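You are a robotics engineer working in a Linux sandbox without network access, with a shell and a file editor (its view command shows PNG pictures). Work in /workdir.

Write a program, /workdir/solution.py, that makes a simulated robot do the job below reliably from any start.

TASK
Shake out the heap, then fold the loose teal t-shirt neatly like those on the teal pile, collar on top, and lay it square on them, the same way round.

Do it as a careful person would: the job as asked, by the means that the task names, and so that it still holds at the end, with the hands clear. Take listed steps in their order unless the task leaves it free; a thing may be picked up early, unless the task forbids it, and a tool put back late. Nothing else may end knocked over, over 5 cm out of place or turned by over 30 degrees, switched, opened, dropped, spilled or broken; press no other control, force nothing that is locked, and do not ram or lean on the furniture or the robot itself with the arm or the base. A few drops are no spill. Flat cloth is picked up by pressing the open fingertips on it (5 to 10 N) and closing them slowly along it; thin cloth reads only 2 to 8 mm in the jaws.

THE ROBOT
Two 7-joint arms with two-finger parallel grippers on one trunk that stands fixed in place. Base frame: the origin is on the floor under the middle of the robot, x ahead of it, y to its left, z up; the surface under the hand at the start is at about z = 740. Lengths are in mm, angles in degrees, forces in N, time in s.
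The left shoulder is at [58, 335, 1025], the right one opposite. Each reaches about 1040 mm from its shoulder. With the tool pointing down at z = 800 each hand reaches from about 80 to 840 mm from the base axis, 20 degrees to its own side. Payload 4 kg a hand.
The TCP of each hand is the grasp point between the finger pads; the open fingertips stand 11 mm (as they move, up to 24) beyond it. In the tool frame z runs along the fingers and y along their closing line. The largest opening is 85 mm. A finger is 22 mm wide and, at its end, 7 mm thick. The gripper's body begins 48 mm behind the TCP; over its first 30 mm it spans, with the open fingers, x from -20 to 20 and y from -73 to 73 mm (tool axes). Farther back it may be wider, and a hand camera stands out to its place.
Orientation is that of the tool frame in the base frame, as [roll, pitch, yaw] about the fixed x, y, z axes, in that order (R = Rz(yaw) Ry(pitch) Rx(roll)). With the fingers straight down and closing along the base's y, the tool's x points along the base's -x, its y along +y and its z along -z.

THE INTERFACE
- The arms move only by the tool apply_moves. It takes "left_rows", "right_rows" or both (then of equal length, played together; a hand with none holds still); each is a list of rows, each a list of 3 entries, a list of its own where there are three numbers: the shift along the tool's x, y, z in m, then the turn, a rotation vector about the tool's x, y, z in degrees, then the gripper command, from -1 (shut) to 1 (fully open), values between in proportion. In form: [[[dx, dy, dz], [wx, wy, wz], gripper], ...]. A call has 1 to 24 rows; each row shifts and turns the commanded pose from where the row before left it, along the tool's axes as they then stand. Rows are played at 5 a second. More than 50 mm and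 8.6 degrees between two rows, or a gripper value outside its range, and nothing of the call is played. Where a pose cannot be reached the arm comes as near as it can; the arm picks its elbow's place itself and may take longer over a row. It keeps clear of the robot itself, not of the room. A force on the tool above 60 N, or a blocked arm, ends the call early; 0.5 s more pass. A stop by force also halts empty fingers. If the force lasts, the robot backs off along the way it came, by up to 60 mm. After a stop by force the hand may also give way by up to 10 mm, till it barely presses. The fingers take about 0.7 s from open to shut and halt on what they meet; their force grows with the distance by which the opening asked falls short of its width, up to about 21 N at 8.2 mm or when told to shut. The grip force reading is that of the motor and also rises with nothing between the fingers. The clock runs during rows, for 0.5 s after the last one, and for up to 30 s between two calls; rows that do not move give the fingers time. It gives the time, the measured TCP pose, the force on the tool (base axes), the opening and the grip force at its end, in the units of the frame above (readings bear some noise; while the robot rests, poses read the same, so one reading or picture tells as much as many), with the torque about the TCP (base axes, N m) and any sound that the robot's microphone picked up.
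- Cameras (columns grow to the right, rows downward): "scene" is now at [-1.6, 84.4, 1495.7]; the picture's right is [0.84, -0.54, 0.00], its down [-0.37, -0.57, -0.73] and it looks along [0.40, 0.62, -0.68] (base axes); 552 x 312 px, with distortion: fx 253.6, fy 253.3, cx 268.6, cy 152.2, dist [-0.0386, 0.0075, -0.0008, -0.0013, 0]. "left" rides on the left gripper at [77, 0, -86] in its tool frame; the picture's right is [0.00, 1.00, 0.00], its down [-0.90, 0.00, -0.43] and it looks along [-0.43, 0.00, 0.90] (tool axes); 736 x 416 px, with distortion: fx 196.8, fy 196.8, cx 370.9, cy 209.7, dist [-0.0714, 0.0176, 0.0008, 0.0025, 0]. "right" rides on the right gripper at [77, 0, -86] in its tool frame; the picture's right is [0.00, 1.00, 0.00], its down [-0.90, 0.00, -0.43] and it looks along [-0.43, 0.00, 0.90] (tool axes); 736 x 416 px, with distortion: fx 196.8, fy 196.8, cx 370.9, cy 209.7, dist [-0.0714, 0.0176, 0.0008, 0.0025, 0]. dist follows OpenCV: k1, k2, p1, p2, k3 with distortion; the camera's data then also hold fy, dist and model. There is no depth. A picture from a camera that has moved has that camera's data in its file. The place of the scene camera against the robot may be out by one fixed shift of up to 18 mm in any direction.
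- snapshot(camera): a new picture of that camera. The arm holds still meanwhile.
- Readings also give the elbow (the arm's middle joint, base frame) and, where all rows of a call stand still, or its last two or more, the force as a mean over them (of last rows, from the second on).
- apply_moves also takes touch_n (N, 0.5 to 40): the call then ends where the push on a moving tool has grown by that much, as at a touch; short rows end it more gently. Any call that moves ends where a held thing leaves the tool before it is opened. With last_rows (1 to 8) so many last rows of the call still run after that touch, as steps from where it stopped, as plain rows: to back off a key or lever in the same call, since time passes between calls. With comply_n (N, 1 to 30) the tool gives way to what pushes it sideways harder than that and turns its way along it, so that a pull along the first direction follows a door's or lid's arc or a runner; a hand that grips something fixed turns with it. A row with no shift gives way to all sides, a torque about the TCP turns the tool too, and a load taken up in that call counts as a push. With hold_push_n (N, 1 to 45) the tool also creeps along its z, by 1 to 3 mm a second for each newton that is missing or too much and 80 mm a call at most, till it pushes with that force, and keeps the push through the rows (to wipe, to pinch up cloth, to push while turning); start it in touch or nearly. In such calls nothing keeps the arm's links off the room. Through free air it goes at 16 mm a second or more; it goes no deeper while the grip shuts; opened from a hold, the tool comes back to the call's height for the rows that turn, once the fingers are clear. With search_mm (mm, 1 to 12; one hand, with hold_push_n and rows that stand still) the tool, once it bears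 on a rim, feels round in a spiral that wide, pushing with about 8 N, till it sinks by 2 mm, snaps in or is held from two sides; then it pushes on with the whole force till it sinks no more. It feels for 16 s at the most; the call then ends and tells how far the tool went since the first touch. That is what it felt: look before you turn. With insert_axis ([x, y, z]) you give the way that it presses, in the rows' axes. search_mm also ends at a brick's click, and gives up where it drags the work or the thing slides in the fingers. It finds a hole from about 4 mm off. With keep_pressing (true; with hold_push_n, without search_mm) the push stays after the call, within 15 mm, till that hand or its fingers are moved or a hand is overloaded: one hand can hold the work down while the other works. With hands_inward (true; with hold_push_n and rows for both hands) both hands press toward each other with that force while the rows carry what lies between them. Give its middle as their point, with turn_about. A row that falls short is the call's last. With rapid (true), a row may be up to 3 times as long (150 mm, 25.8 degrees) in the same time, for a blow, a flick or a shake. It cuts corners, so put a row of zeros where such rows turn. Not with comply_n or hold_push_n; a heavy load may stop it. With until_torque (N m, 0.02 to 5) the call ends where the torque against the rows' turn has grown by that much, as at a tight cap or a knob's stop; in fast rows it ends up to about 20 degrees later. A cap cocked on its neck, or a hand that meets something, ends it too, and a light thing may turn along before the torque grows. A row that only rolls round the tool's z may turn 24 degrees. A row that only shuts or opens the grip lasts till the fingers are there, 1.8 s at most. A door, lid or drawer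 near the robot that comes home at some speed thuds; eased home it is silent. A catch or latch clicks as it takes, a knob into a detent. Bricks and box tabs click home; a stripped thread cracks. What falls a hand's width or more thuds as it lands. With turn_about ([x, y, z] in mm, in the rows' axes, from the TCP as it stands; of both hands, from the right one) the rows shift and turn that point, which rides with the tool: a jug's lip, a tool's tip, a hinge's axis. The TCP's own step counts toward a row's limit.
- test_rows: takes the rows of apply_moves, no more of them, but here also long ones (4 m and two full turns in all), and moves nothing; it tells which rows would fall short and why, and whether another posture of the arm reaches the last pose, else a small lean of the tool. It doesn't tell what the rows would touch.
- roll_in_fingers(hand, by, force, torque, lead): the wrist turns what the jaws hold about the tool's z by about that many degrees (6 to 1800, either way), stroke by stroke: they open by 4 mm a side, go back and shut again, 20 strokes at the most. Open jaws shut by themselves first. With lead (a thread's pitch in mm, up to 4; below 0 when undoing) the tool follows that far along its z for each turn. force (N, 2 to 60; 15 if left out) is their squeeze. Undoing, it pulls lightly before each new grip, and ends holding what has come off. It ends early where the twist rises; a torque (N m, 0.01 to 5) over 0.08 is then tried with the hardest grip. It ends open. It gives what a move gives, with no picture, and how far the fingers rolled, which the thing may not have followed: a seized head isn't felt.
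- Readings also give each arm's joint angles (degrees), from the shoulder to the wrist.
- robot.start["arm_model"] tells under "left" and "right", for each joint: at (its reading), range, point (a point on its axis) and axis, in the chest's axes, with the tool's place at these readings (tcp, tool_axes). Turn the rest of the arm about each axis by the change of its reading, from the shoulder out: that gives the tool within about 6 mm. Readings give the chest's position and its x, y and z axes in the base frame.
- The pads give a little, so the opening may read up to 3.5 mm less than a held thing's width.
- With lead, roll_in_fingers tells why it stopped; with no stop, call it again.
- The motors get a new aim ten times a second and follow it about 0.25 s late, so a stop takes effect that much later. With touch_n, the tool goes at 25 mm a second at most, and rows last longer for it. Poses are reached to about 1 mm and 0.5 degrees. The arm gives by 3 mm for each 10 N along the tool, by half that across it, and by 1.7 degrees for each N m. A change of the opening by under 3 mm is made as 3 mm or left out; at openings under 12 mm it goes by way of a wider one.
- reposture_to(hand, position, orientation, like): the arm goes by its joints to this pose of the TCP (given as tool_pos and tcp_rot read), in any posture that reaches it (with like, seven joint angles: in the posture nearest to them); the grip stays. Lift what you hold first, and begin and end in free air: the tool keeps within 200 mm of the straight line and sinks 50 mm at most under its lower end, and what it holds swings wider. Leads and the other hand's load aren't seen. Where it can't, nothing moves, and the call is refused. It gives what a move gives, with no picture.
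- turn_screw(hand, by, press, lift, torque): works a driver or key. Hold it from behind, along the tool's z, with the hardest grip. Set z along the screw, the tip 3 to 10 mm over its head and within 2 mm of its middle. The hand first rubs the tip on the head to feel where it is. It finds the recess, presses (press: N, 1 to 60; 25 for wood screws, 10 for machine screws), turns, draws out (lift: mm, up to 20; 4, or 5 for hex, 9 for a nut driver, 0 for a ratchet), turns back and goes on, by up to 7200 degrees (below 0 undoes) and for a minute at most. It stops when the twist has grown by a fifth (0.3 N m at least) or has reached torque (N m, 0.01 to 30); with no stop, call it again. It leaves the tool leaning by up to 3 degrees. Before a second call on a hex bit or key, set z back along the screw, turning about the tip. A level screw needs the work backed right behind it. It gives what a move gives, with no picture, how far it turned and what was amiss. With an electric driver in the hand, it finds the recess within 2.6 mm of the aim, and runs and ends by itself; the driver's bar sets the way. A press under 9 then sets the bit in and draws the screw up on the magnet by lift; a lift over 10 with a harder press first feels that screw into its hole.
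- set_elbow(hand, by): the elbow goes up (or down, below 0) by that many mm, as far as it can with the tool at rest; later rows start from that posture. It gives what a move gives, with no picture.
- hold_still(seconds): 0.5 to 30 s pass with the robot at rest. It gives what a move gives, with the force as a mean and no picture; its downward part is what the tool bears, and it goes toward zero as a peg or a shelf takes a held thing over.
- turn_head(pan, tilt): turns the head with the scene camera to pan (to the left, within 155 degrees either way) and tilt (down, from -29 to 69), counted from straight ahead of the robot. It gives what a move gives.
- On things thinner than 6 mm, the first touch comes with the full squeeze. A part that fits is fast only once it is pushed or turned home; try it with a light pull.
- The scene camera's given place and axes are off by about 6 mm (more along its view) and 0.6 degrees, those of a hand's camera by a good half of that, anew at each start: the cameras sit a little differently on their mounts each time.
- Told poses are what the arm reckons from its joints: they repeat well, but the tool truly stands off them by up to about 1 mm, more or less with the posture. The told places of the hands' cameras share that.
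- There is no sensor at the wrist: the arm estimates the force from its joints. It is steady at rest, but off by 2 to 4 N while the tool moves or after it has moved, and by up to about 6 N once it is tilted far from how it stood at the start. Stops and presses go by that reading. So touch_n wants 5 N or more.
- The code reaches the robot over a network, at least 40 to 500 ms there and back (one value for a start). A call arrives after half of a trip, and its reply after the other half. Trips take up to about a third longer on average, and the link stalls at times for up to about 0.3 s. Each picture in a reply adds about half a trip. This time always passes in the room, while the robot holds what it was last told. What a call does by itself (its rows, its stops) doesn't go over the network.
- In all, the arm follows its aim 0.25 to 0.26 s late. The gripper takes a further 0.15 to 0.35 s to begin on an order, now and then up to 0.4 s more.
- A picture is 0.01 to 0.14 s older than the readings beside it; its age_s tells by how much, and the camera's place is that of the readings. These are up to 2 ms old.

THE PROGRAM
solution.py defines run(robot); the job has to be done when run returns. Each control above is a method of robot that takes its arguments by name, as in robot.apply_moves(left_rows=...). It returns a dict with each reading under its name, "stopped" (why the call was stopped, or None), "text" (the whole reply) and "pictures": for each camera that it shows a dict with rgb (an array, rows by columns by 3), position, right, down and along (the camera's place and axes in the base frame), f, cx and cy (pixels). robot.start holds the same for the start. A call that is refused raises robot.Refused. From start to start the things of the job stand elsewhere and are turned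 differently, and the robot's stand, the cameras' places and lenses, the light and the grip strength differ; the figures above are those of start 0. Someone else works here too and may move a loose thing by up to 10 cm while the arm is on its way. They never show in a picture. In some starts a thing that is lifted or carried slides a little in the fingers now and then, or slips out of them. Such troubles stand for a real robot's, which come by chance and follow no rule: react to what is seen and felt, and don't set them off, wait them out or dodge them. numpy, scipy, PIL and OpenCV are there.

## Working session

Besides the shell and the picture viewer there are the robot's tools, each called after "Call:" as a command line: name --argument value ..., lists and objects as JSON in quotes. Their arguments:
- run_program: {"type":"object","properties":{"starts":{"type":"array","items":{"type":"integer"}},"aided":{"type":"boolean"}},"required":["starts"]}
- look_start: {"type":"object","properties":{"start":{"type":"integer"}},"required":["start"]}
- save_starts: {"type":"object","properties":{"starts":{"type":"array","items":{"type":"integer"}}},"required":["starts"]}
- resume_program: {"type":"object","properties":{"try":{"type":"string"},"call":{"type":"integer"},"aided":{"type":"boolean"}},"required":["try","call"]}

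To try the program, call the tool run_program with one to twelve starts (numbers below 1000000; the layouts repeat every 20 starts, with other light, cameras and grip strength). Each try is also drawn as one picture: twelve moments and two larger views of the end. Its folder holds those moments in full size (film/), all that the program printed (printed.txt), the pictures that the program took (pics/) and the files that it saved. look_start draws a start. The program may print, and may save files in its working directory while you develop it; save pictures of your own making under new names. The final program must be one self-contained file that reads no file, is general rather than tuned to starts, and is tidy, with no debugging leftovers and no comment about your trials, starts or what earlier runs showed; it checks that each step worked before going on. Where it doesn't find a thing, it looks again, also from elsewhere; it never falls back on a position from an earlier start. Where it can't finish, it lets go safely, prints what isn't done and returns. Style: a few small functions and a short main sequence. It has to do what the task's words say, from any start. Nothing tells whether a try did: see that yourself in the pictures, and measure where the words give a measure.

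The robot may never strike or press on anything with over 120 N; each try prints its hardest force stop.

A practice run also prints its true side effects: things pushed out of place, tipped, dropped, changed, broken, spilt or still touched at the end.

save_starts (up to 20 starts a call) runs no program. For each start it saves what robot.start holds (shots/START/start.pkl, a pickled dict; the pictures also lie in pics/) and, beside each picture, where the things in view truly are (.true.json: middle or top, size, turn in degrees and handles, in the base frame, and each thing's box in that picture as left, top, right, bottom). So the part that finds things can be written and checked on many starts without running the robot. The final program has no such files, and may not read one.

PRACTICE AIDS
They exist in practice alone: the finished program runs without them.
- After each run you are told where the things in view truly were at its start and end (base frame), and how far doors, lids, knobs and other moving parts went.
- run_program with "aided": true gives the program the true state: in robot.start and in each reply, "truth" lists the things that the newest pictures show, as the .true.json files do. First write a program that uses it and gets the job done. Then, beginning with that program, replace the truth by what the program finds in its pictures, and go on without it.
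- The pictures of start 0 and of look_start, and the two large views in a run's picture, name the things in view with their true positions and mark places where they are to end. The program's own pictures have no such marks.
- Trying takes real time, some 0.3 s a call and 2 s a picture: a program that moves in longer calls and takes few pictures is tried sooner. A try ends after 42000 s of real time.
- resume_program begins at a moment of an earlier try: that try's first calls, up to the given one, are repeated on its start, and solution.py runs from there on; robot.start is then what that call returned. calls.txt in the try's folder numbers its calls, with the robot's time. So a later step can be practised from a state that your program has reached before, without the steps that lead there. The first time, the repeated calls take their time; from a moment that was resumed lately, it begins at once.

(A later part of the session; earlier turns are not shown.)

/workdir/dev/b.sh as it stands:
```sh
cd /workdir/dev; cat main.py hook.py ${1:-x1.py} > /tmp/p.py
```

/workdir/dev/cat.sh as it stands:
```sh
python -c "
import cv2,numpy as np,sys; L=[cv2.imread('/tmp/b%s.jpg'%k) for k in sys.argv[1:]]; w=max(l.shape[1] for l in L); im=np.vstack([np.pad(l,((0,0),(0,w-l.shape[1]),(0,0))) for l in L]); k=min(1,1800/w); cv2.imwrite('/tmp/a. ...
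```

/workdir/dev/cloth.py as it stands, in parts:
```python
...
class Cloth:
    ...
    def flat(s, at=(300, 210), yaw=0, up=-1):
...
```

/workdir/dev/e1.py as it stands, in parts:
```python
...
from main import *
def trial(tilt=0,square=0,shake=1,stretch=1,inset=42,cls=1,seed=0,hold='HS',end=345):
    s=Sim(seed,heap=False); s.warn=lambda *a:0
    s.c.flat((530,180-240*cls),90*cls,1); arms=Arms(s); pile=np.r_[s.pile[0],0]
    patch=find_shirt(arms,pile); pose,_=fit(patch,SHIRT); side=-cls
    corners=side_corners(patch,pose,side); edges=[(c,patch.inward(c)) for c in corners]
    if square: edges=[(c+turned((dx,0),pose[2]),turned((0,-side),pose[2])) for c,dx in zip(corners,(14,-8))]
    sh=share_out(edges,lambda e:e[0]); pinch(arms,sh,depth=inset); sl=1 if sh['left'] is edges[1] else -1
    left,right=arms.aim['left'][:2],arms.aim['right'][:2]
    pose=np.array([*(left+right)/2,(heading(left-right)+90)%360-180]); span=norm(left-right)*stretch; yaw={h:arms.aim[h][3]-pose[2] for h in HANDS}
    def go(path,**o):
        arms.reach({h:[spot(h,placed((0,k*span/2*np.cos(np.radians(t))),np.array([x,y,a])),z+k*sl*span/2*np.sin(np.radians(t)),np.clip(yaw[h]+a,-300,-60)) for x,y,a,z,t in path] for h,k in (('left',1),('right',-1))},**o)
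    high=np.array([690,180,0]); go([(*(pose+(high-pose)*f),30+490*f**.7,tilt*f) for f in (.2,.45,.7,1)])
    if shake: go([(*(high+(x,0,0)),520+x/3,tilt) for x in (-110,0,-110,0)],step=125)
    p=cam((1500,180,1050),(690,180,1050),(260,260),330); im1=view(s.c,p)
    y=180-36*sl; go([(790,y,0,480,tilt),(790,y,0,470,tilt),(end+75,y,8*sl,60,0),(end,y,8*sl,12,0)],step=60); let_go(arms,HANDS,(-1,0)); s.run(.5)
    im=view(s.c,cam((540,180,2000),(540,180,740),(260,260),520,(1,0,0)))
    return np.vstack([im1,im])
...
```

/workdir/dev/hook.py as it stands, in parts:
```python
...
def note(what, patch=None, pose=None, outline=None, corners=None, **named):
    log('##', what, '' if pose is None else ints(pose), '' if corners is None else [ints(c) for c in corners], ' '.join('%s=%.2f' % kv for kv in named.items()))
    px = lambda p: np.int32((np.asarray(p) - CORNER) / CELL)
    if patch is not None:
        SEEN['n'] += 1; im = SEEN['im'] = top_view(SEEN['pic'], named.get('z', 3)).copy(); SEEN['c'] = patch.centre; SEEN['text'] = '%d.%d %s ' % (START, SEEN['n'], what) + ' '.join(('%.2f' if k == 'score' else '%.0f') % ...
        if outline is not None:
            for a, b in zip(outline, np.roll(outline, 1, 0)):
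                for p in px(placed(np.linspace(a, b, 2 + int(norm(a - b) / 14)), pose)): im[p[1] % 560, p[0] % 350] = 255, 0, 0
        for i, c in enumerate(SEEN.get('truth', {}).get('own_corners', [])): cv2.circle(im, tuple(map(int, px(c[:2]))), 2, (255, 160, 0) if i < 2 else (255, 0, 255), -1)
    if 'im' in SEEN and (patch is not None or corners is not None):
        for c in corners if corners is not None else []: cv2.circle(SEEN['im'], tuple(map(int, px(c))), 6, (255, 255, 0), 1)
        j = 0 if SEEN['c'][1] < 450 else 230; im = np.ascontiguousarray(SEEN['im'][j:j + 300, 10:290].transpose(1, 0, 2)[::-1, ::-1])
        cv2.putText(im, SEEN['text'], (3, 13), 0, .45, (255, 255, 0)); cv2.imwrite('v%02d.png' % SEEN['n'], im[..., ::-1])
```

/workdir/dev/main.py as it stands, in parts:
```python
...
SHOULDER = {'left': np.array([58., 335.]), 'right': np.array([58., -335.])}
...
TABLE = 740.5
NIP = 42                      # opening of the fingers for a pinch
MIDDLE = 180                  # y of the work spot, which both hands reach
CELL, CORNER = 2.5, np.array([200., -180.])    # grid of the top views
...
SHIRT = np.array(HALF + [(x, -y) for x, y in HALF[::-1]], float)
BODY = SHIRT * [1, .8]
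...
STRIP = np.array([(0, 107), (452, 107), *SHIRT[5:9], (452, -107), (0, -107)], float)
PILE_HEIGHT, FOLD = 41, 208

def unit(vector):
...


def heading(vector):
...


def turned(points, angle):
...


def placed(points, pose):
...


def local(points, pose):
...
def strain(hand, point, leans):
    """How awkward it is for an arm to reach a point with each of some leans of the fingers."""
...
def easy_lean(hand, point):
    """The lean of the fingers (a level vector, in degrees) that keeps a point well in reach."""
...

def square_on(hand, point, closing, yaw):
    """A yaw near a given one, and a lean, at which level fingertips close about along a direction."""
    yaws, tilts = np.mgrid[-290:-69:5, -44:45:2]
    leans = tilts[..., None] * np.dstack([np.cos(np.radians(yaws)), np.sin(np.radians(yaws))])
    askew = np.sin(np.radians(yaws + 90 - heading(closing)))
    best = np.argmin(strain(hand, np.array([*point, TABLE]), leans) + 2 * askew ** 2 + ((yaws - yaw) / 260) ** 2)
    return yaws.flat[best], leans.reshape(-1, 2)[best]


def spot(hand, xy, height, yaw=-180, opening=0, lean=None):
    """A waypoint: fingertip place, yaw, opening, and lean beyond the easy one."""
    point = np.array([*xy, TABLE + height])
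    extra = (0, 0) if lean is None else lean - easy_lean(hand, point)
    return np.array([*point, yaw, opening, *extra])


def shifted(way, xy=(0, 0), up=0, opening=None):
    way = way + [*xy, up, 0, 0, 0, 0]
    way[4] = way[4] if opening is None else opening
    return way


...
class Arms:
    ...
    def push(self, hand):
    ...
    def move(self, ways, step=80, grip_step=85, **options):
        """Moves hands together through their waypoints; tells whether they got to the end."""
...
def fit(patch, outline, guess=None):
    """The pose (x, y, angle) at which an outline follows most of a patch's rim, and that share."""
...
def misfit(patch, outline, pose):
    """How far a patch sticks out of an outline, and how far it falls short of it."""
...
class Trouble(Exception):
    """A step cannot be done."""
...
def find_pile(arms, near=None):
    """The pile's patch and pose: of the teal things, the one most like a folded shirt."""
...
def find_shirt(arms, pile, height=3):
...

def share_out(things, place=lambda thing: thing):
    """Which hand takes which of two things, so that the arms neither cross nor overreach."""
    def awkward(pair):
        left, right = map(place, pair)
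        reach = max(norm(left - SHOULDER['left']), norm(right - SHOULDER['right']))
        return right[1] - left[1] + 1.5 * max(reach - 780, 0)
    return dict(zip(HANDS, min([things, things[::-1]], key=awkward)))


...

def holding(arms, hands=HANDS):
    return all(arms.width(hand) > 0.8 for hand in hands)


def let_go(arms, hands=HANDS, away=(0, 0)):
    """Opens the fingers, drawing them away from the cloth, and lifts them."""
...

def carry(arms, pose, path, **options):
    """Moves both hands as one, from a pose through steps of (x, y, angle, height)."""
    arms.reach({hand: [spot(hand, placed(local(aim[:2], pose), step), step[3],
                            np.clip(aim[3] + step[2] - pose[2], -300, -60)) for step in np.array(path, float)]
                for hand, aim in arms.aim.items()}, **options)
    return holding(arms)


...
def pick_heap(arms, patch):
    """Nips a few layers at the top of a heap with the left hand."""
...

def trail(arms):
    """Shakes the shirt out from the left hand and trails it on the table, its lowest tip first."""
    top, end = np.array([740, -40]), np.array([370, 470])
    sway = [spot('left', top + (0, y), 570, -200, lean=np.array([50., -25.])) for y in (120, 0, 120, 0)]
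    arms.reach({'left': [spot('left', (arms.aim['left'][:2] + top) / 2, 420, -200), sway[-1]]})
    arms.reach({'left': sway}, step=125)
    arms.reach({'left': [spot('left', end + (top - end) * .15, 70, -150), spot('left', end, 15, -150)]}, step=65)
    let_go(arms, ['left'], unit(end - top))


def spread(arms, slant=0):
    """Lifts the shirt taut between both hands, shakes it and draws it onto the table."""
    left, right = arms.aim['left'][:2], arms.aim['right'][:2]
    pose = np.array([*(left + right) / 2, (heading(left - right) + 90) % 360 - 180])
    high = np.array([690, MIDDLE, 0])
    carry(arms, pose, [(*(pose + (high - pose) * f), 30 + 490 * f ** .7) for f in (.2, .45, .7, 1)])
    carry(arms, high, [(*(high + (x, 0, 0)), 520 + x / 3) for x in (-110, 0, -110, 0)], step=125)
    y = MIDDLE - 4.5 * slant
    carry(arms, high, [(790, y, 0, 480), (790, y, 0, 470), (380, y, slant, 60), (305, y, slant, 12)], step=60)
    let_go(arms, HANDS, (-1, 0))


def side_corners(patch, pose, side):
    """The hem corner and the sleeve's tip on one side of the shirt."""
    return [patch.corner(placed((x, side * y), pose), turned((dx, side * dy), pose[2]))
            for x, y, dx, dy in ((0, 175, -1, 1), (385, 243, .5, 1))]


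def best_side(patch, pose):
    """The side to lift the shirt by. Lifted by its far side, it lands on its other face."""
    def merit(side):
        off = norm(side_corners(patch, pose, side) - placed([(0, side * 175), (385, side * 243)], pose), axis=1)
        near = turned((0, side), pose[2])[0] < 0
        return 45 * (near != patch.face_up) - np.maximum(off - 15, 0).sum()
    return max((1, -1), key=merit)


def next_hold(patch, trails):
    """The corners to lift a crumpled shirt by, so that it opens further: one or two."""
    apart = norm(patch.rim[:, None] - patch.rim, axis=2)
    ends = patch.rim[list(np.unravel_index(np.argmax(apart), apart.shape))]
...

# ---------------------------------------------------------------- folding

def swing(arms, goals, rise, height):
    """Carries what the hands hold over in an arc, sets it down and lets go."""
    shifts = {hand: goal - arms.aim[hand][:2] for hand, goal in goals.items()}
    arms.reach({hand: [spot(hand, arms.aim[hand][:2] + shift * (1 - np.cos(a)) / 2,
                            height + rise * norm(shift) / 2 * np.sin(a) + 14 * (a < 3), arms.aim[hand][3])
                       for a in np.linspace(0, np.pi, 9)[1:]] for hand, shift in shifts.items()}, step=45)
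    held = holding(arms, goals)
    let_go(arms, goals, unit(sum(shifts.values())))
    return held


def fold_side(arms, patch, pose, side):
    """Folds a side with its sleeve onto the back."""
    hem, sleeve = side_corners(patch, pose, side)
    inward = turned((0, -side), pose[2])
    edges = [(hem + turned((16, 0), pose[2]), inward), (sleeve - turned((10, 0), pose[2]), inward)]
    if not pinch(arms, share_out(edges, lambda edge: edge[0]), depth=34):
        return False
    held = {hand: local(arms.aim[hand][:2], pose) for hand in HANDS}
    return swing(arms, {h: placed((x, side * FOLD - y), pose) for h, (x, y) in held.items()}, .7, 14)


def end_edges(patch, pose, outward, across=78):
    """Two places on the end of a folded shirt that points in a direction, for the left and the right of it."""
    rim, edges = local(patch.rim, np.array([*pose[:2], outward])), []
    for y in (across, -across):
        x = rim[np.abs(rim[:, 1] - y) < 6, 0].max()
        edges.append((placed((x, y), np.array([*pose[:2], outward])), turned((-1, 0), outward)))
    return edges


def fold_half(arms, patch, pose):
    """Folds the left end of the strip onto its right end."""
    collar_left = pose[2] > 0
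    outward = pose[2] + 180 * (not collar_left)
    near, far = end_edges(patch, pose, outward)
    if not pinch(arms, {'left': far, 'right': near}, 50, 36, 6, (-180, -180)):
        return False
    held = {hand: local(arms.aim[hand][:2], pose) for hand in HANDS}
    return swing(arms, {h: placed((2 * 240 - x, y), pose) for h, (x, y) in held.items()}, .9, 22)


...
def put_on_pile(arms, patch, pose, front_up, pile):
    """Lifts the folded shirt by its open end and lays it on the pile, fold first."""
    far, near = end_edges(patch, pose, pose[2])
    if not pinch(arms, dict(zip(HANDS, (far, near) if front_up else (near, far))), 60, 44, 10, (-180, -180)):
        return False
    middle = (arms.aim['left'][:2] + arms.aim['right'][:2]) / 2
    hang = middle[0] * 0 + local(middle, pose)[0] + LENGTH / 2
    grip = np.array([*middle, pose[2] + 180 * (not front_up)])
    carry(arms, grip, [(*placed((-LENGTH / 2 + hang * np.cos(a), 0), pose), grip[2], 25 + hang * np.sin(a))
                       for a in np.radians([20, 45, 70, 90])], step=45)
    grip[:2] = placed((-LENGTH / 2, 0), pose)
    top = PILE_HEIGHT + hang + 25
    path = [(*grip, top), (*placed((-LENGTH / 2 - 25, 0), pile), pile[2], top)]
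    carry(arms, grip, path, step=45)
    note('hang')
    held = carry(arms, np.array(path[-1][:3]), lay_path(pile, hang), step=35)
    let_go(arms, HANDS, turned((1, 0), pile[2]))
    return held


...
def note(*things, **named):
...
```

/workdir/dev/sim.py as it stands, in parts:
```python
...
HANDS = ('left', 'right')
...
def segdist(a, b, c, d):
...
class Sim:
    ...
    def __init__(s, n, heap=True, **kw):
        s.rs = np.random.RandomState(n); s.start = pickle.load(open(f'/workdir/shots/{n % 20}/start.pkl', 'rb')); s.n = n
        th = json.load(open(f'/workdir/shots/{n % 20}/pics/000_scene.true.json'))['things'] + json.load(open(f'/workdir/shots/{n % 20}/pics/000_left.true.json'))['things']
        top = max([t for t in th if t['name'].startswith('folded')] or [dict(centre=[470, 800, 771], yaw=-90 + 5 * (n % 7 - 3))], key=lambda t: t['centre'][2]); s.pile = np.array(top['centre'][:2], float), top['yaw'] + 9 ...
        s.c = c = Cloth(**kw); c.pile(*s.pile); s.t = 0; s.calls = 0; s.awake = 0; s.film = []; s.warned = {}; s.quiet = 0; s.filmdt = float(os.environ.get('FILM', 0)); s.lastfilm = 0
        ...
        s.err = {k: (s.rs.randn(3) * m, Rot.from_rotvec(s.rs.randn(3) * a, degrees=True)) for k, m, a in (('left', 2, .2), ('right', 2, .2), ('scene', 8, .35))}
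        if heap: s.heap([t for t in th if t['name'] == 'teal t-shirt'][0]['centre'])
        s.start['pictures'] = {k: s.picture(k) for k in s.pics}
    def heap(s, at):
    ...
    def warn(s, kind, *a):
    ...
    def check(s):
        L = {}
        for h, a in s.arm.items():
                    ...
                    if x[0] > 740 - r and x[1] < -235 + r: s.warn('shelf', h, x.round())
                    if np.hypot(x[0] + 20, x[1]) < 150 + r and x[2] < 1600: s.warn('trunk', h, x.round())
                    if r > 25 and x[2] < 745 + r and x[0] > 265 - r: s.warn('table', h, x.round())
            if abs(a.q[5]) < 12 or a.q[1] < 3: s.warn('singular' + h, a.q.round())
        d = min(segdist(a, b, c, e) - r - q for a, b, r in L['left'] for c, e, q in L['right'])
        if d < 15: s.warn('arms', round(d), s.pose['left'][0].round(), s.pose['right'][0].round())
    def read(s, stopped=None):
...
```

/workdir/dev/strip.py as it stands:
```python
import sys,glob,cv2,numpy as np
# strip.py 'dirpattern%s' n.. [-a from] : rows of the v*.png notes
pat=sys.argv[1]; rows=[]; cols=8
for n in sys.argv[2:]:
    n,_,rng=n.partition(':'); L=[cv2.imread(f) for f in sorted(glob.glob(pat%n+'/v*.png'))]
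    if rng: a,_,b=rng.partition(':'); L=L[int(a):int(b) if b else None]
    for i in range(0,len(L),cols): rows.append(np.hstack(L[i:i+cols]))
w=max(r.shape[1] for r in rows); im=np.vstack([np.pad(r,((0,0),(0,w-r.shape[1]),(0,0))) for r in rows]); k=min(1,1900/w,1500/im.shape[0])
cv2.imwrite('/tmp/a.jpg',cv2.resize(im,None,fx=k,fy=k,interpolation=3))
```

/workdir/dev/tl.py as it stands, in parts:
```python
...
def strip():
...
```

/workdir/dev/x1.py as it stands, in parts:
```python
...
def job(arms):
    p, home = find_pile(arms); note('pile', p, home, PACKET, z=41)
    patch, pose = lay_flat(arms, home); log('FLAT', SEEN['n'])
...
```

View /tmp/a.jpg

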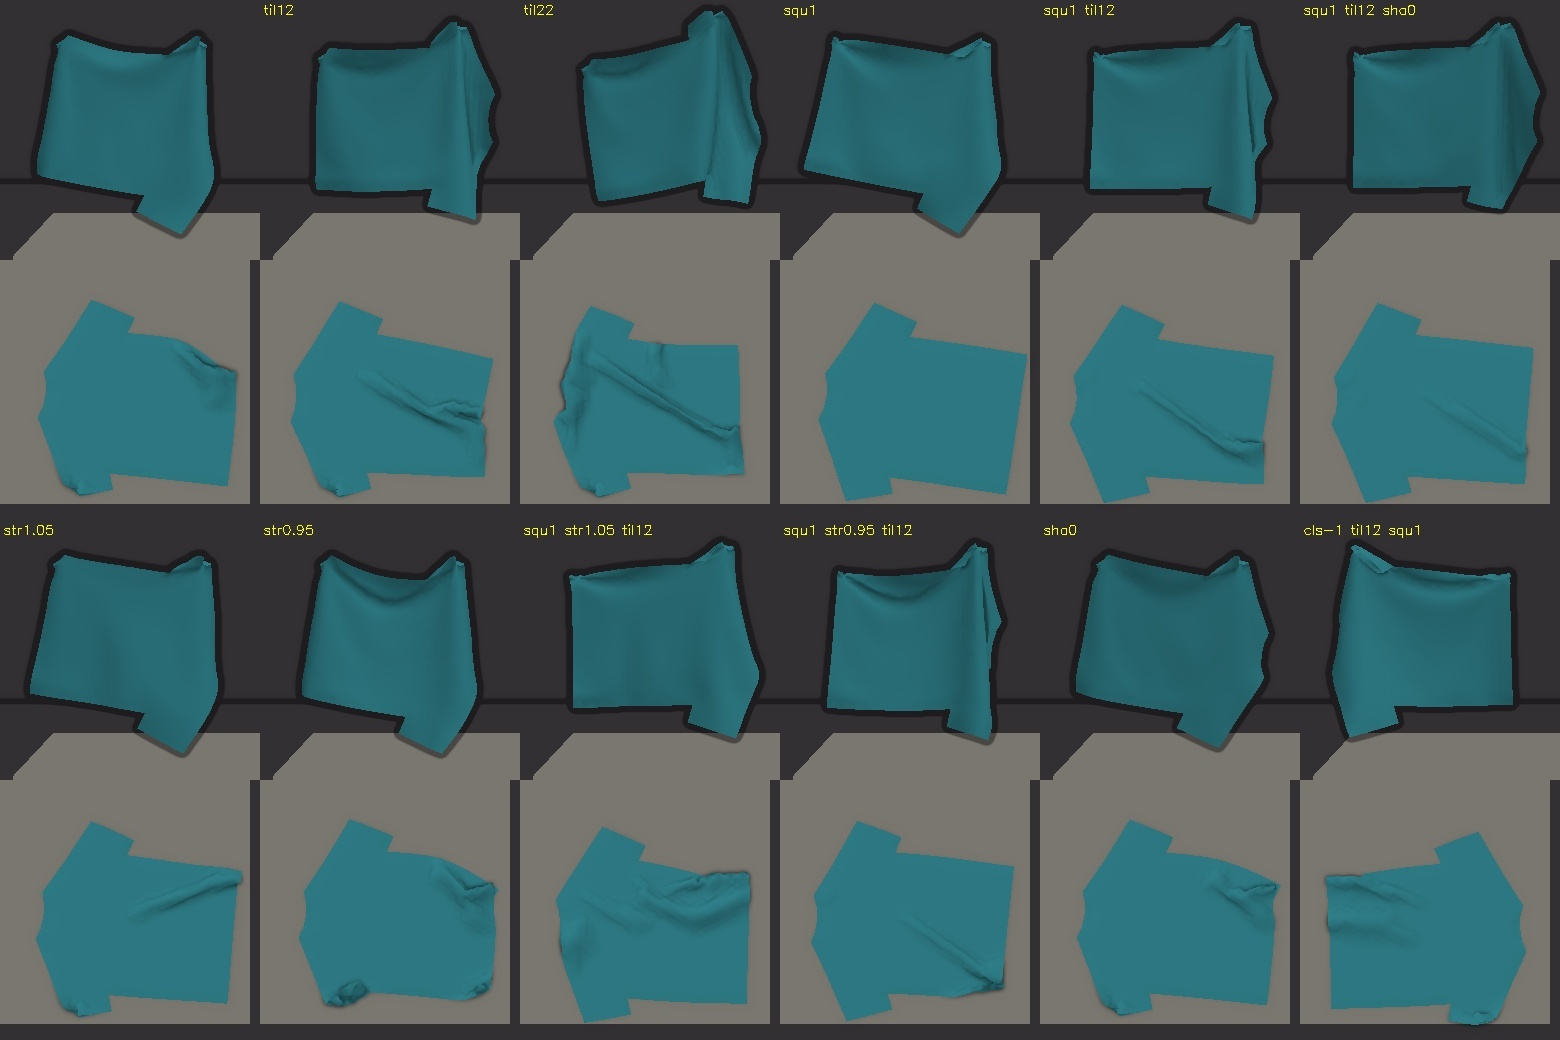

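```bash
cd /workdir/dev; python - <<'E'
s=open('e1.py').read()
s=s.replace("y=180-36*sl; go([(790,y,0,480,tilt),(790,y,0,470,tilt),(end+75,y,8*sl,60,0),(end,y,8*sl,12,0)],step=60);","y=180-36*sl; a=slant*sl; go([(X,y-dy*sl,a,470,tilt),(X,y-dy*sl,a,460,tilt),(end+110,y,a,50,0),(end,y,a,12,0)],step=sp); print(arms.aim['left'].round(),arms.aim['right'].round());")
s=s.replace("end=345)","end=345,X=880,slant=10,dy=0,sp=60)").replace("square=0","square=1").replace("inset=42","inset=34")
open('e1.py','w').write(s)
E
export LAYERS=2; time (python e1.py 0 "[dict(),dict(cls=-1),dict(tilt=6),dict(sp=35),dict(square=0),dict(stretch=1.04)]" & python e1.py 1 "[dict(stretch=.96),dict(dy=60),dict(dy=-60),dict(shake=0),dict(seed=1,sp=90),dict(cls=-1,tilt=-6)]"; wait); sh cat.sh 0 1
```

```text
[315. 313. 752. -60.   0.   0.   0.] [ 375.  -25.  752. -249.    0.    0.    0.]
[314. 320. 752. -60.   0.   0.   0.] [ 376.  -32.  752. -249.    0.    0.    0.]
[314. 320. 752. -60.   0.   0.   0.] [ 376.  -32.  752. -249.    0.    0.    0.]
[314. 320. 752. -60.   0.   0.   0.] [ 376.  -32.  752. -249.    0.    0.    0.]
[313. 325. 752. -89.   0.   0.   0.] [ 377.  -37.  752. -255.    0.    0.    0.]
[ 376.  393.  752. -112.    0.    0.    0.] [ 314.   39.  752. -300.    0.    0.    0.]
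[314. 320. 752. -60.   0.   0.   0.] [ 376.  -32.  752. -249.    0.    0.    0.]
[ 376.  393.  752. -112.    0.    0.    0.] [ 314.   39.  752. -300.    0.    0.    0.]
[314. 320. 752. -60.   0.   0.   0.] [ 376.  -32.  752. -249.    0.    0.    0.]
[314. 320. 752. -60.   0.   0.   0.] [ 376.  -32.  752. -249.    0.    0.    0.]
[ 315.  313.  752. -220.    0.    0.    0.] [ 375.  -25.  752. -115.    0.    0.    0.]
[313. 327. 752. -60.   0.   0.   0.] [ 377.  -39.  752. -249.    0.    0.    0.]
real	1m58.223s
user	3m47.866s
sys	0m0.382s
```

View /tmp/a.jpg

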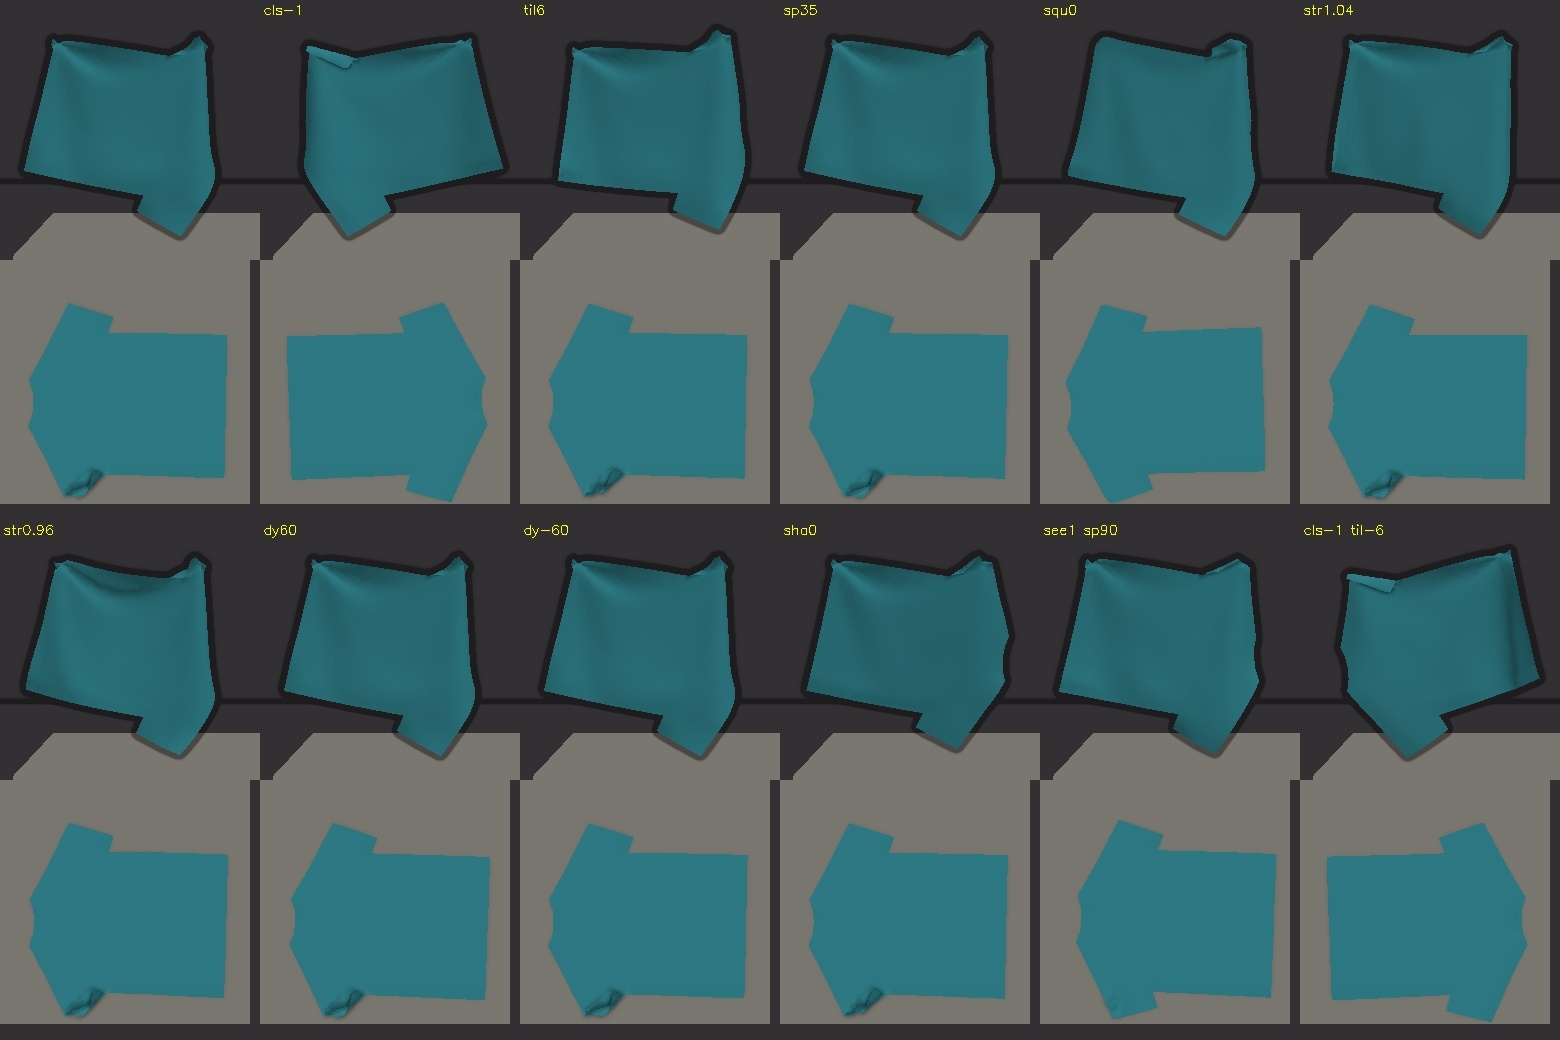

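```bash
cd /workdir/dev
python - <<'E'
s=open('main.py').read()
def rep(a,b,new):
    global s
    i=s.index(a); j=s.index(b,i); s=s[:i]+new+s[j:]
rep("def square_on","def shifted",'''def square_on(hand, point, closing, yaw):
    """A yaw near a given one, and a lean, at which level fingertips close about along a direction."""
    yaws, tilts = np.mgrid[-330:-29:5, -44:45:2]
    yaws = yaws + heading(point - SHOULDER[hand])
    leans = tilts[..., None] * np.dstack([np.cos(np.radians(yaws)), np.sin(np.radians(yaws))])
    askew = np.sin(np.radians(yaws + 90 - heading(closing)))
    best = np.argmin(strain(hand, np.array([*point, TABLE]), leans) + 2 * askew ** 2 + ((yaws - yaw) / 260) ** 2)
    return yaws.flat[best], leans.reshape(-1, 2)[best]


def spot(hand, xy, height, yaw=-180, opening=0, lean=None, splay=(0, 0)):
    """A waypoint: fingertip place, yaw, opening, and lean beyond the easy one."""
    point = np.array([*xy, TABLE + height])
    bearing = heading(point[:2] - SHOULDER[hand])
    extra = splay if lean is None else lean - easy_lean(hand, point)
    return np.array([*point, np.clip(yaw, bearing - 340, bearing - 20), opening, *extra])


''')
rep("def share_out","def holding",'''def awkward(edges):
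    """How much the arms must cross or overreach to take two edges, the first with the left hand."""
    (left, _), (right, _) = edges
    reach = max(norm(left - SHOULDER['left']), norm(right - SHOULDER['right']))
    return max(right[1] - left[1] + 60, 0) + 2 * max(reach - 840, 0) + (right[1] - left[1]) / 50


def pinch(arms, edges, yaws=(-170, -140), opening=NIP, depth=36, dip=0, force=9):
    """Presses on the cloth inside of each (edge, inward) and gathers it; tells whether all hands hold it."""
    press, gather = {}, {}
    for hand, (edge, inward), yaw in zip(HANDS, edges, yaws):
        point = edge + inward * (depth - opening / 2)
        yaw, lean = square_on(hand, point, inward, yaw)
        closing = turned([0, 1], yaw)
        closing *= closing @ inward
        gather[hand] = closing * opening / 2
        height = 3 + 11 * np.sin(np.radians(norm(lean))) + opening / 2 * np.sin(np.radians(dip))
        press[hand] = spot(hand, point, height, yaw, opening, lean + dip * closing)
    arms.reach({h: [shifted(p, up=90), shifted(p, up=30), shifted(p, up=30)] for h, p in press.items()})
    idle = {hand: arms.push(hand) for hand in press}
    arms.move({h: [shifted(p, up=8), p, p] for h, p in press.items()}, step=25)
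    for hand in press:
        press[hand] = shifted(press[hand], up=np.clip((arms.push(hand) - idle[hand] - force) / 3, -3.5, 12))
    shut = {h: shifted(p, gather[h], opening=0) for h, p in press.items()}
    arms.reach({h: [press[h], shut[h], shut[h]] for h in press}, step=25, grip_step=opening / 4.9)
    arms.reach({h: [shifted(shut[h], up=25)] for h in press}, step=26)
    if not holding(arms, press):
        let_go(arms, press)
        return False
    return True


''')
rep("def carry","# ----",'''def splay(hand, points):
    """The lean that keeps a hand's wrist clear of the other one when they hold close together."""
    across = sum(points.values()) - 2 * points[hand]
    return unit(across) * np.clip((290 - norm(across)) / 9, 0, 13)


def carry(arms, pose, path, **options):
    """Moves both hands as one, from a pose through steps of (x, y, angle, height)."""
    ways = {hand: [] for hand in HANDS}
    for step in np.array(path, float):
        points = {hand: placed(local(arms.aim[hand][:2], pose), step) for hand in HANDS}
        for hand in HANDS:
            yaw = arms.aim[hand][3] + step[2] - pose[2]
            ways[hand].append(spot(hand, points[hand], step[3], yaw, splay=splay(hand, points)))
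    arms.reach(ways, **options)
    return holding(arms)


''')
rep("def trail","# ---------------------------------------------------------------- folding",'''def trail(arms):
    """Shakes the shirt out from the left hand and trails it on the table, its lowest tip first."""
    top, end = np.array([830, 0]), np.array([350, 490])
    arms.reach({'left': [spot('left', (arms.aim['left'][:2] + top) / 2, 420), spot('left', top - (60, 0), 560)]})
    arms.reach({'left': [spot('left', top + (-60, y), 560) for y in (120, 0, 120, 0)]}, step=125)
    arms.reach({'left': [spot('left', top, 500), spot('left', end + (top - end) * .25, 60), spot('left', end, 15)]},
               step=65)
    let_go(arms, ['left'], unit(end - top))


def spread(arms, edges, slant=0):
    """Lifts the shirt taut by two edges, shakes it and draws it onto the table."""
    skew = (heading(edges[0][0] - edges[1][0]) + 90) % 360 - 180
    if not pinch(arms, edges, (skew / 2 - 175, skew / 2 - 140)):
        return
    pose = np.array([*(arms.aim['left'][:2] + arms.aim['right'][:2]) / 2, skew])
    high = np.array([720, MIDDLE, 0])
    carry(arms, pose, [(*(pose + (high - pose) * f), 30 + 480 * f ** .7) for f in (.2, .45, .7, 1)])
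    carry(arms, high, [(*(high + (x, 0, 0)), 510 + x / 3) for x in (-110, 0, -110, 0)], step=125)
    y = MIDDLE - 3.6 * slant
    carry(arms, high, [(880, y, slant, 470), (880, y, slant, 460), (455, y, slant, 50), (345, y, slant, 12)], step=60)
    let_go(arms, HANDS, (-1, 0))


def side_edges(patch, pose, side):
    """Where to take the hem and the sleeve on one side of the shirt, and how far those lie out of place."""
    edges, off = [], 0
    for x, y, outward, inset in ((0, 175, (-1, side), 14), (385, 243, (.5, side), -8)):
        due = placed((x, side * y), pose)
        corner = patch.corner(due, turned(outward, pose[2]))
        edges.append((corner + turned((inset, 0), pose[2]), turned((0, -side), pose[2])))
        off += max(norm(corner - due) - 15, 0)
    return edges, off


def best_hold(patch, pose, taken):
    """Of a shirt that lies fairly open: the hold that lays it flattest, and face down if it can."""
    shoulders = placed([(411, 190), (411, -190)], pose)
    nearest = patch.rim[norm(patch.rim[:, None] - shoulders, axis=2).argmin(0)]
    edges = [(point, turned((-1, 0), pose[2])) for point in nearest]
    off = 90 + np.maximum(norm(nearest - shoulders, axis=1) - 10, 0).sum()
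    holds = [(off, 'top', edges[::order], 0) for order in (1, -1)]
    for side in (1, -1):
        edges, off = side_edges(patch, pose, side)
        for order in (1, -1):
            lands_face_up = patch.face_up == (side != order)
            holds.append((off + 45 * lands_face_up, side * (1 - 2 * patch.face_up), edges[::order], -10 * order))
    return min(holds, key=lambda hold: hold[0] + awkward(hold[2]) + 40 * taken[-2:].count(hold[1]))[1:]


def next_corners(patch, taken):
    """The corners to lift a crumpled shirt by, so that it opens further: none, one or two."""
    apart = norm(patch.rim[:, None] - patch.rim, axis=2)
    ends = patch.rim[list(np.unravel_index(np.argmax(apart), apart.shape))]
    depth = np.abs((patch.rim - ends[0]) @ turned(unit(ends[1] - ends[0]), 90))
    if apart.max() < 380 and taken[-1:] != ['heap']:
        return 'heap', []
    if depth.max() > 180 and apart.max() > 470 and taken[-2:] != ['corner'] * 2:
        far = patch.rim[np.argmax(depth)]
        return 'corner', [far, min(ends, key=lambda end: abs(norm(end - far) - 390))]
    if taken[-1:] == ['tip'] and apart.max() > 480:
        return 'ends', list(ends)
    return 'tip', [min(ends, key=lambda end: end[1] - end[0])]


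def lay_flat(arms, pile):
    """Lifts, shakes and lays the shirt until it lies flat and face down; gives its patch and pose."""
    taken = []
    for attempt in range(14):
        patch = find_shirt(arms, pile)
        pose, score = fit(patch, SHIRT)
        out, short = misfit(patch, SHIRT, pose)[0], misfit(patch, BODY, pose)[1]
        note('lay', patch, pose, SHIRT, score=score, out=out, short=short, area=patch.area, up=patch.face_up)
        if max(out, short) < 18 + attempt and not patch.face_up and abs(abs(pose[2]) - 90) < 20:
            return patch, pose
        if score > .4 and patch.area > 105000:
            kind, edges, slant = best_hold(patch, pose, taken)
        else:
            (kind, corners), slant = next_corners(patch, taken), 0
            edges = [(corner, patch.inward(corner)) for corner in corners]
            edges = min(edges, edges[::-1], key=awkward) if len(edges) == 2 else edges
        note('hold %s' % kind, corners=[edge[0] for edge in edges])
        taken.append(kind)
        if len(edges) == 2:
            spread(arms, edges, slant)
        elif pinch(arms, edges) if edges else pick_heap(arms, patch):
            trail(arms)
    raise Trouble('the shirt would not lie flat')


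''')
rep("def swing","def end_edges",'''def swing(arms, goals, rise, height):
    """Carries what the hands hold over in an arc, sets it down and lets go."""
    shifts = {hand: goal - arms.aim[hand][:2] for hand, goal in goals.items()}
    arms.reach({hand: [spot(hand, arms.aim[hand][:2] + shift * (1 - np.cos(a)) / 2,
                            height + rise * norm(shift) / 2 * np.sin(a) + 14 * (a < 3),
                            arms.aim[hand][3], splay=splay(hand, goals))
                       for a in np.linspace(0, np.pi, 9)[1:]] for hand, shift in shifts.items()}, step=45)
    held = holding(arms, goals)
    let_go(arms, goals, unit(sum(shifts.values())))
    return held


def fold_side(arms, patch, pose, side):
    """Folds a side with its sleeve onto the back."""
    edges = side_edges(patch, pose, side)[0]
    if not pinch(arms, min(edges, edges[::-1], key=awkward), (-120, -120)):
        return False
    held = {hand: local(arms.aim[hand][:2], pose) for hand in HANDS}
    return swing(arms, {h: placed((x, side * FOLD - y), pose) for h, (x, y) in held.items()}, .7, 14)


''')
s=s.replace("across=78","across=84").replace("""    near, far = end_edges(patch, pose, outward)
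    if not pinch(arms, {'left': far, 'right': near}, 50, 36, 6, (-180, -180)):""","""    if not pinch(arms, end_edges(patch, pose, outward)[::-1], (-180, 0), 50, 36, 4, 11):""")
s=s.replace("""    far, near = end_edges(patch, pose, pose[2])
    if not pinch(arms, dict(zip(HANDS, (far, near) if front_up else (near, far))), 60, 44, 10, (-180, -180)):""","""    edges = end_edges(patch, pose, pose[2])
    if not pinch(arms, edges if front_up else edges[::-1], (-180, -180), 60, 44, 8, 14):""")
s=s.replace("hang = middle[0] * 0 + local","hang = local")
open('main.py','w').write(s)
s=open('sim.py').read()
s=s.replace("< 150 + r and x[2] < 1600","< (150 if x[2] < 1200 else 90) + r and x[2] < 1600")
s=s.replace("d = min(segdist(a, b, c, e) - r - q for a, b, r in L['left'] for c, e, q in L['right'])\n        if d < 15: s.warn('arms', round(d),","d, i, j = min((segdist(a, b, c, e) - r - q, i, j) for i, (a, b, r) in enumerate(L['left']) for j, (c, e, q) in enumerate(L['right']))\n        if d < 15: s.warn('arms', round(d), i, j,")
open('sim.py','w').write(s)
E
cat > r.sh <<'E'
# r.sh N.. : local runs, two at a time
cd /workdir/dev; for n in "$@"; do rm -rf /tmp/sim/start$n; done
printf '%s\n' "$@" | xargs -P 2 -I{} sh -c 'python sim.py /tmp/p.py {} > /tmp/o{}.txt 2>&1'
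for n in "$@"; do tail -n ${T:-6} /tmp/o$n.txt | cut -c1-130; done; python strip.py /tmp/sim/start%s "$@"
E
sh b.sh; LAYERS=1 sh r.sh 0 1 2 3
```

```text
                       ~~~~~~~~~^^^^^^^^^^^^^^^^^^^^^^
  File "/tmp/p.py", line 491, in end_edges
    x = rim[np.abs(rim[:, 1] - y) < 6, 0].max()
    return umr_maximum(a, axis, None, out, keepdims, initial, where)
ValueError: zero-size array to reduction operation maximum which has no identity
  !! arms t 155 call 76 -8 2 2 [ 521.  130. 1120.] [503.  47. 942.]
  !! trunk t 158 call 76 right [ 160.   40. 1198.]
== start 1 sim 225 awake 113 real 48
  !! arms t 112 call 55 14 1 1 [325. 261. 791.] [676. 156. 792.]
  !! trunk t 217 call 106 right [ 113.   36. 1225.]
  !! arms t 218 call 106 8 0 1 [583. 412. 878.] [414. 380. 865.]
  !! arms t 250 call 122 -6 1 1 [391. -68. 856.] [559. -88. 856.]
  !! trunk t 260 call 127 right [  96.  -61. 1347.]
== start 2 sim 281 awake 150 real 58
  !! arms t 201 call 100 6 1 1 [535. 119. 976.] [368. 190. 932.]
  !! arms t 226 call 112 -12 2 4 [502.  89. 920.] [429.  51. 892.]
  !! singularright t 240 call 119 [ 57.  60.   2.  67. -11.  11.  54.]
== start 3 sim 257 awake 134 real 57
```

View /tmp/a.jpg

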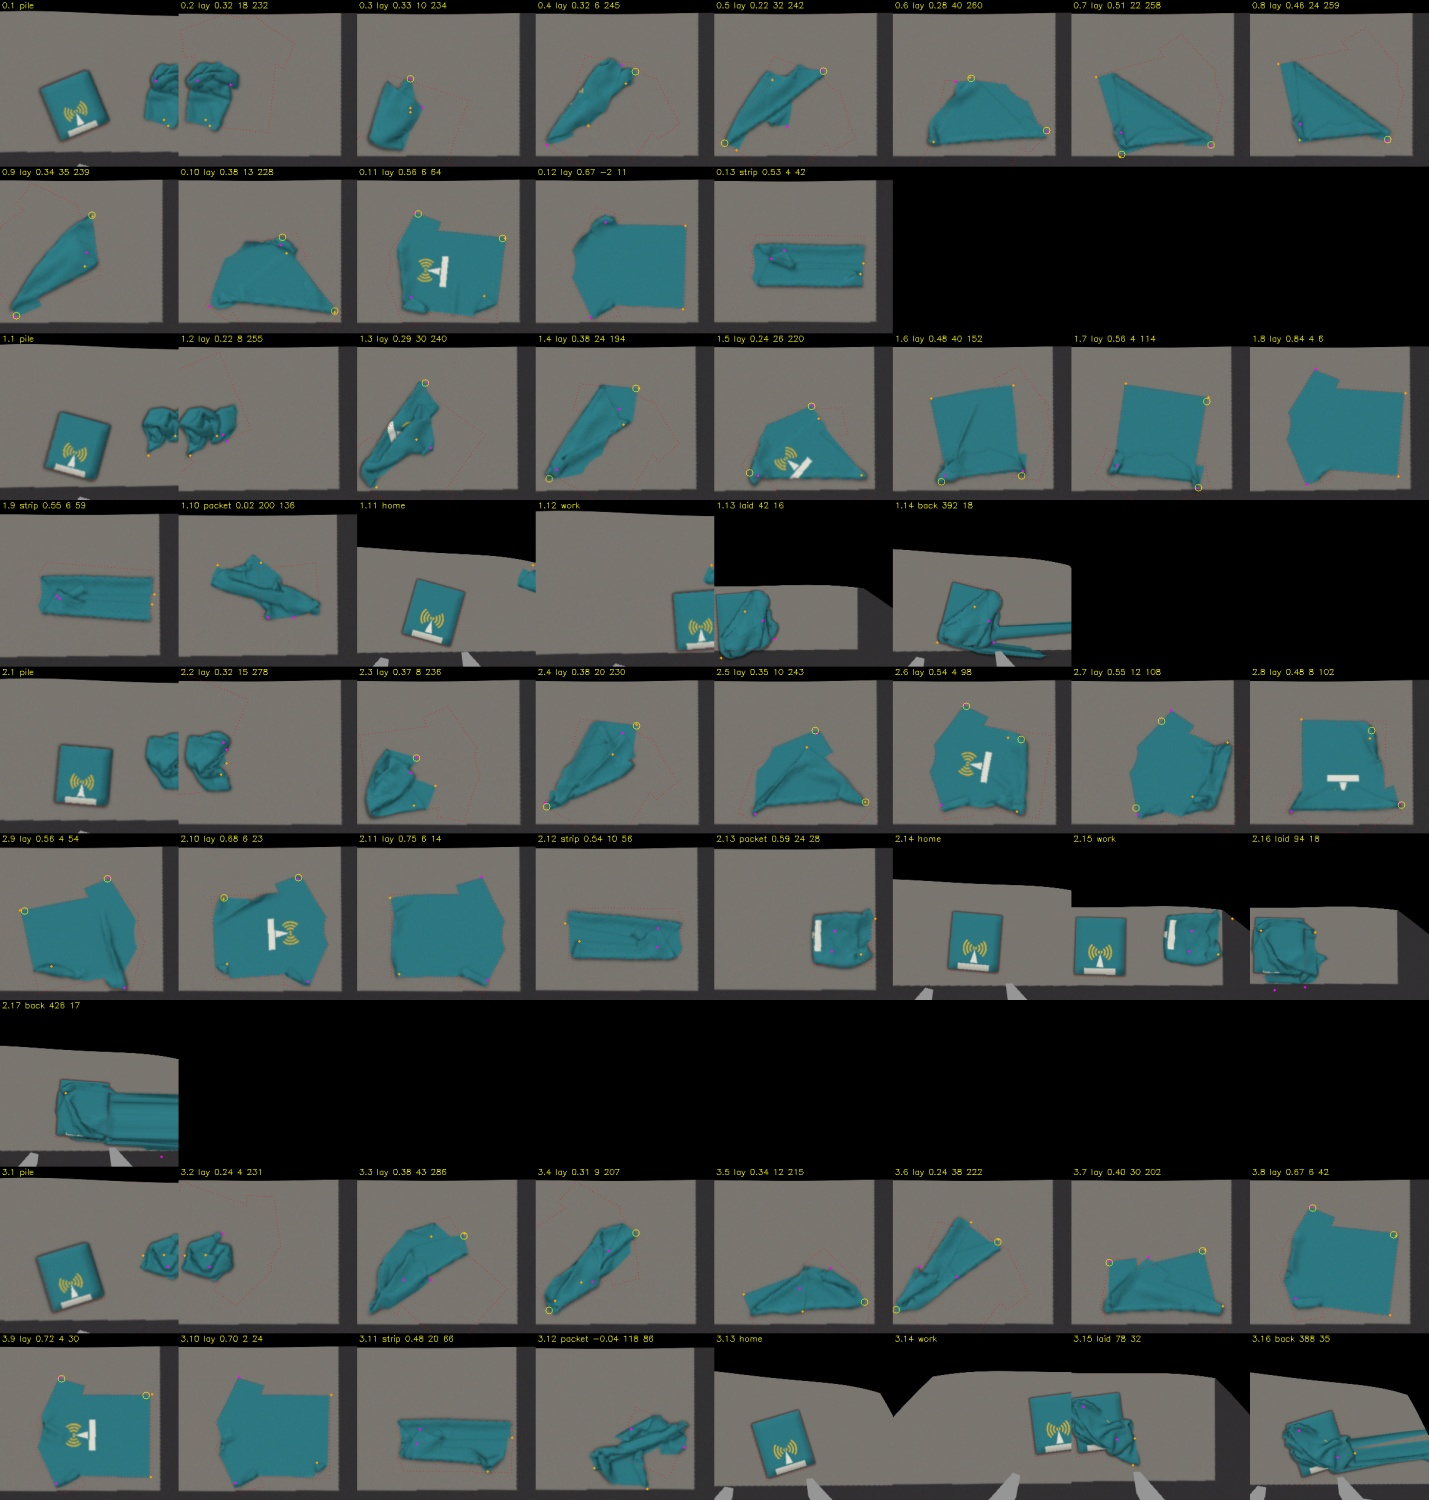

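```bash
cd /workdir/dev; python - <<'E'
s=open('main.py').read()
s=s.replace("FOLD = 41, 208","FOLD = 41, 232").replace("placed((2 * 240 - x, y), pose)","placed(((464 if collar_left else 452) - x, y), pose)")
s=s.replace("x = rim[np.abs(rim[:, 1] - y) < 6, 0].max()","x = rim[np.argmax(rim[:, 0] - 10 * np.maximum(np.abs(rim[:, 1] - y) - 5, 0)), 0]")
open('main.py','w').write(s)
s=open('sim.py').read()
s=s.replace("        if heap: s.heap(","        if os.environ.get('FLAT'): k = 1 - 2 * (n % 2); c.flat((520, 183 - 240 * k), 90 * k + s.rs.randn() * 2, -1)\n        elif heap: s.heap(")
open('sim.py','w').write(s)
s=open('hook.py').read()
s=s.replace("j = 0 if SEEN['c'][1] < 450 else 230;","j = int(np.clip((SEEN['c'][1] + 180) / CELL - 150, 0, 260));")
s=s.replace("for p in px(placed(np.linspace(a, b, 2 + int(norm(a - b) / 14)), pose)): im[p[1] % 560, p[0] % 350] = 255, 0, 0","for p in px(placed(np.linspace(a, b, 2 + int(norm(a - b) / 7)), pose)): im[p[1] % 560, p[0] % 350] = 255, 60, 60")
open('hook.py','w').write(s)
s=open('x1.py').read()
s=s.replace("    p, home = find_pile(arms); note","    p, home = find_pile(arms); note")
open('x1.py','w').write(s)
E
sh b.sh; time FLAT=1 LAYERS=2 T=12 sh r.sh 0 1; grep -h "##" /tmp/sim/start[01]/log.txt | cut -c1-120
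```

```text
  !! arms t 35 call 18 13 0 1 [583. 382. 879.] [418. 335. 866.]
  !! trunk t 35 call 18 right [ 153.   52. 1176.]
  !! arms t 68 call 34 -8 1 1 [598. -98. 857.] [433. -83. 856.]
  !! singularright t 80 call 40 [ 42.  57. -12.  65. -28.  10.  80.]
== start 0 sim 101 awake 36 real 55
  !! trunk t 79 call 41 right [  97.  -71. 1354.]
== start 1 sim 88 awake 35 real 56
Traceback (most recent call last):
  File "/workdir/dev/sim.py", line 193, in <module>
    try: load(path).run(s)
         ~~~~~~~~~~~~~~^^^
  File "/tmp/p.py", line 603, in run
    try: job(arms)
         ~~~^^^^^^
  File "/tmp/p.py", line 626, in job
    p = min(patches(look(arms, pile[:2] - (25, 0), 330), 52), key=lambda p: norm(p.centre - pile[:2])); out, short = misfit(p, PAC
ValueError: min() iterable argument is empty
## pile 478 827 22  z=41.00
## lay 523 -63 91  score=0.86 out=4.00 short=6.00 area=170525.00 up=0.00
## strip 533 -63 94  score=0.64 out=6.00 short=27.18 z=8.00
## packet 527 27 -95  score=0.39 out=62.00 short=21.18 z=14.00
## home 472 845 22  z=41.00
## work 585 439 10  z=41.00
## hang   
## laid 585 439 10  out=88.00 short=18.78 z=52.00
## back 472 845 22  out=363.36 short=22.40 z=52.00
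## pile 449 816 -15  z=41.00
## lay 517 427 -90  score=0.90 out=4.00 short=4.39 area=172037.50 up=0.00
## strip 508 427 -89  score=0.59 out=4.00 short=16.80 z=8.00
## packet 518 38 -90  score=0.66 out=20.00 short=18.39 z=14.00
## home 445 820 -16  z=41.00
## work 415 455 5  z=41.00
## hang   
real	0m56.869s
user	1m51.646s
sys	0m0.304s
```

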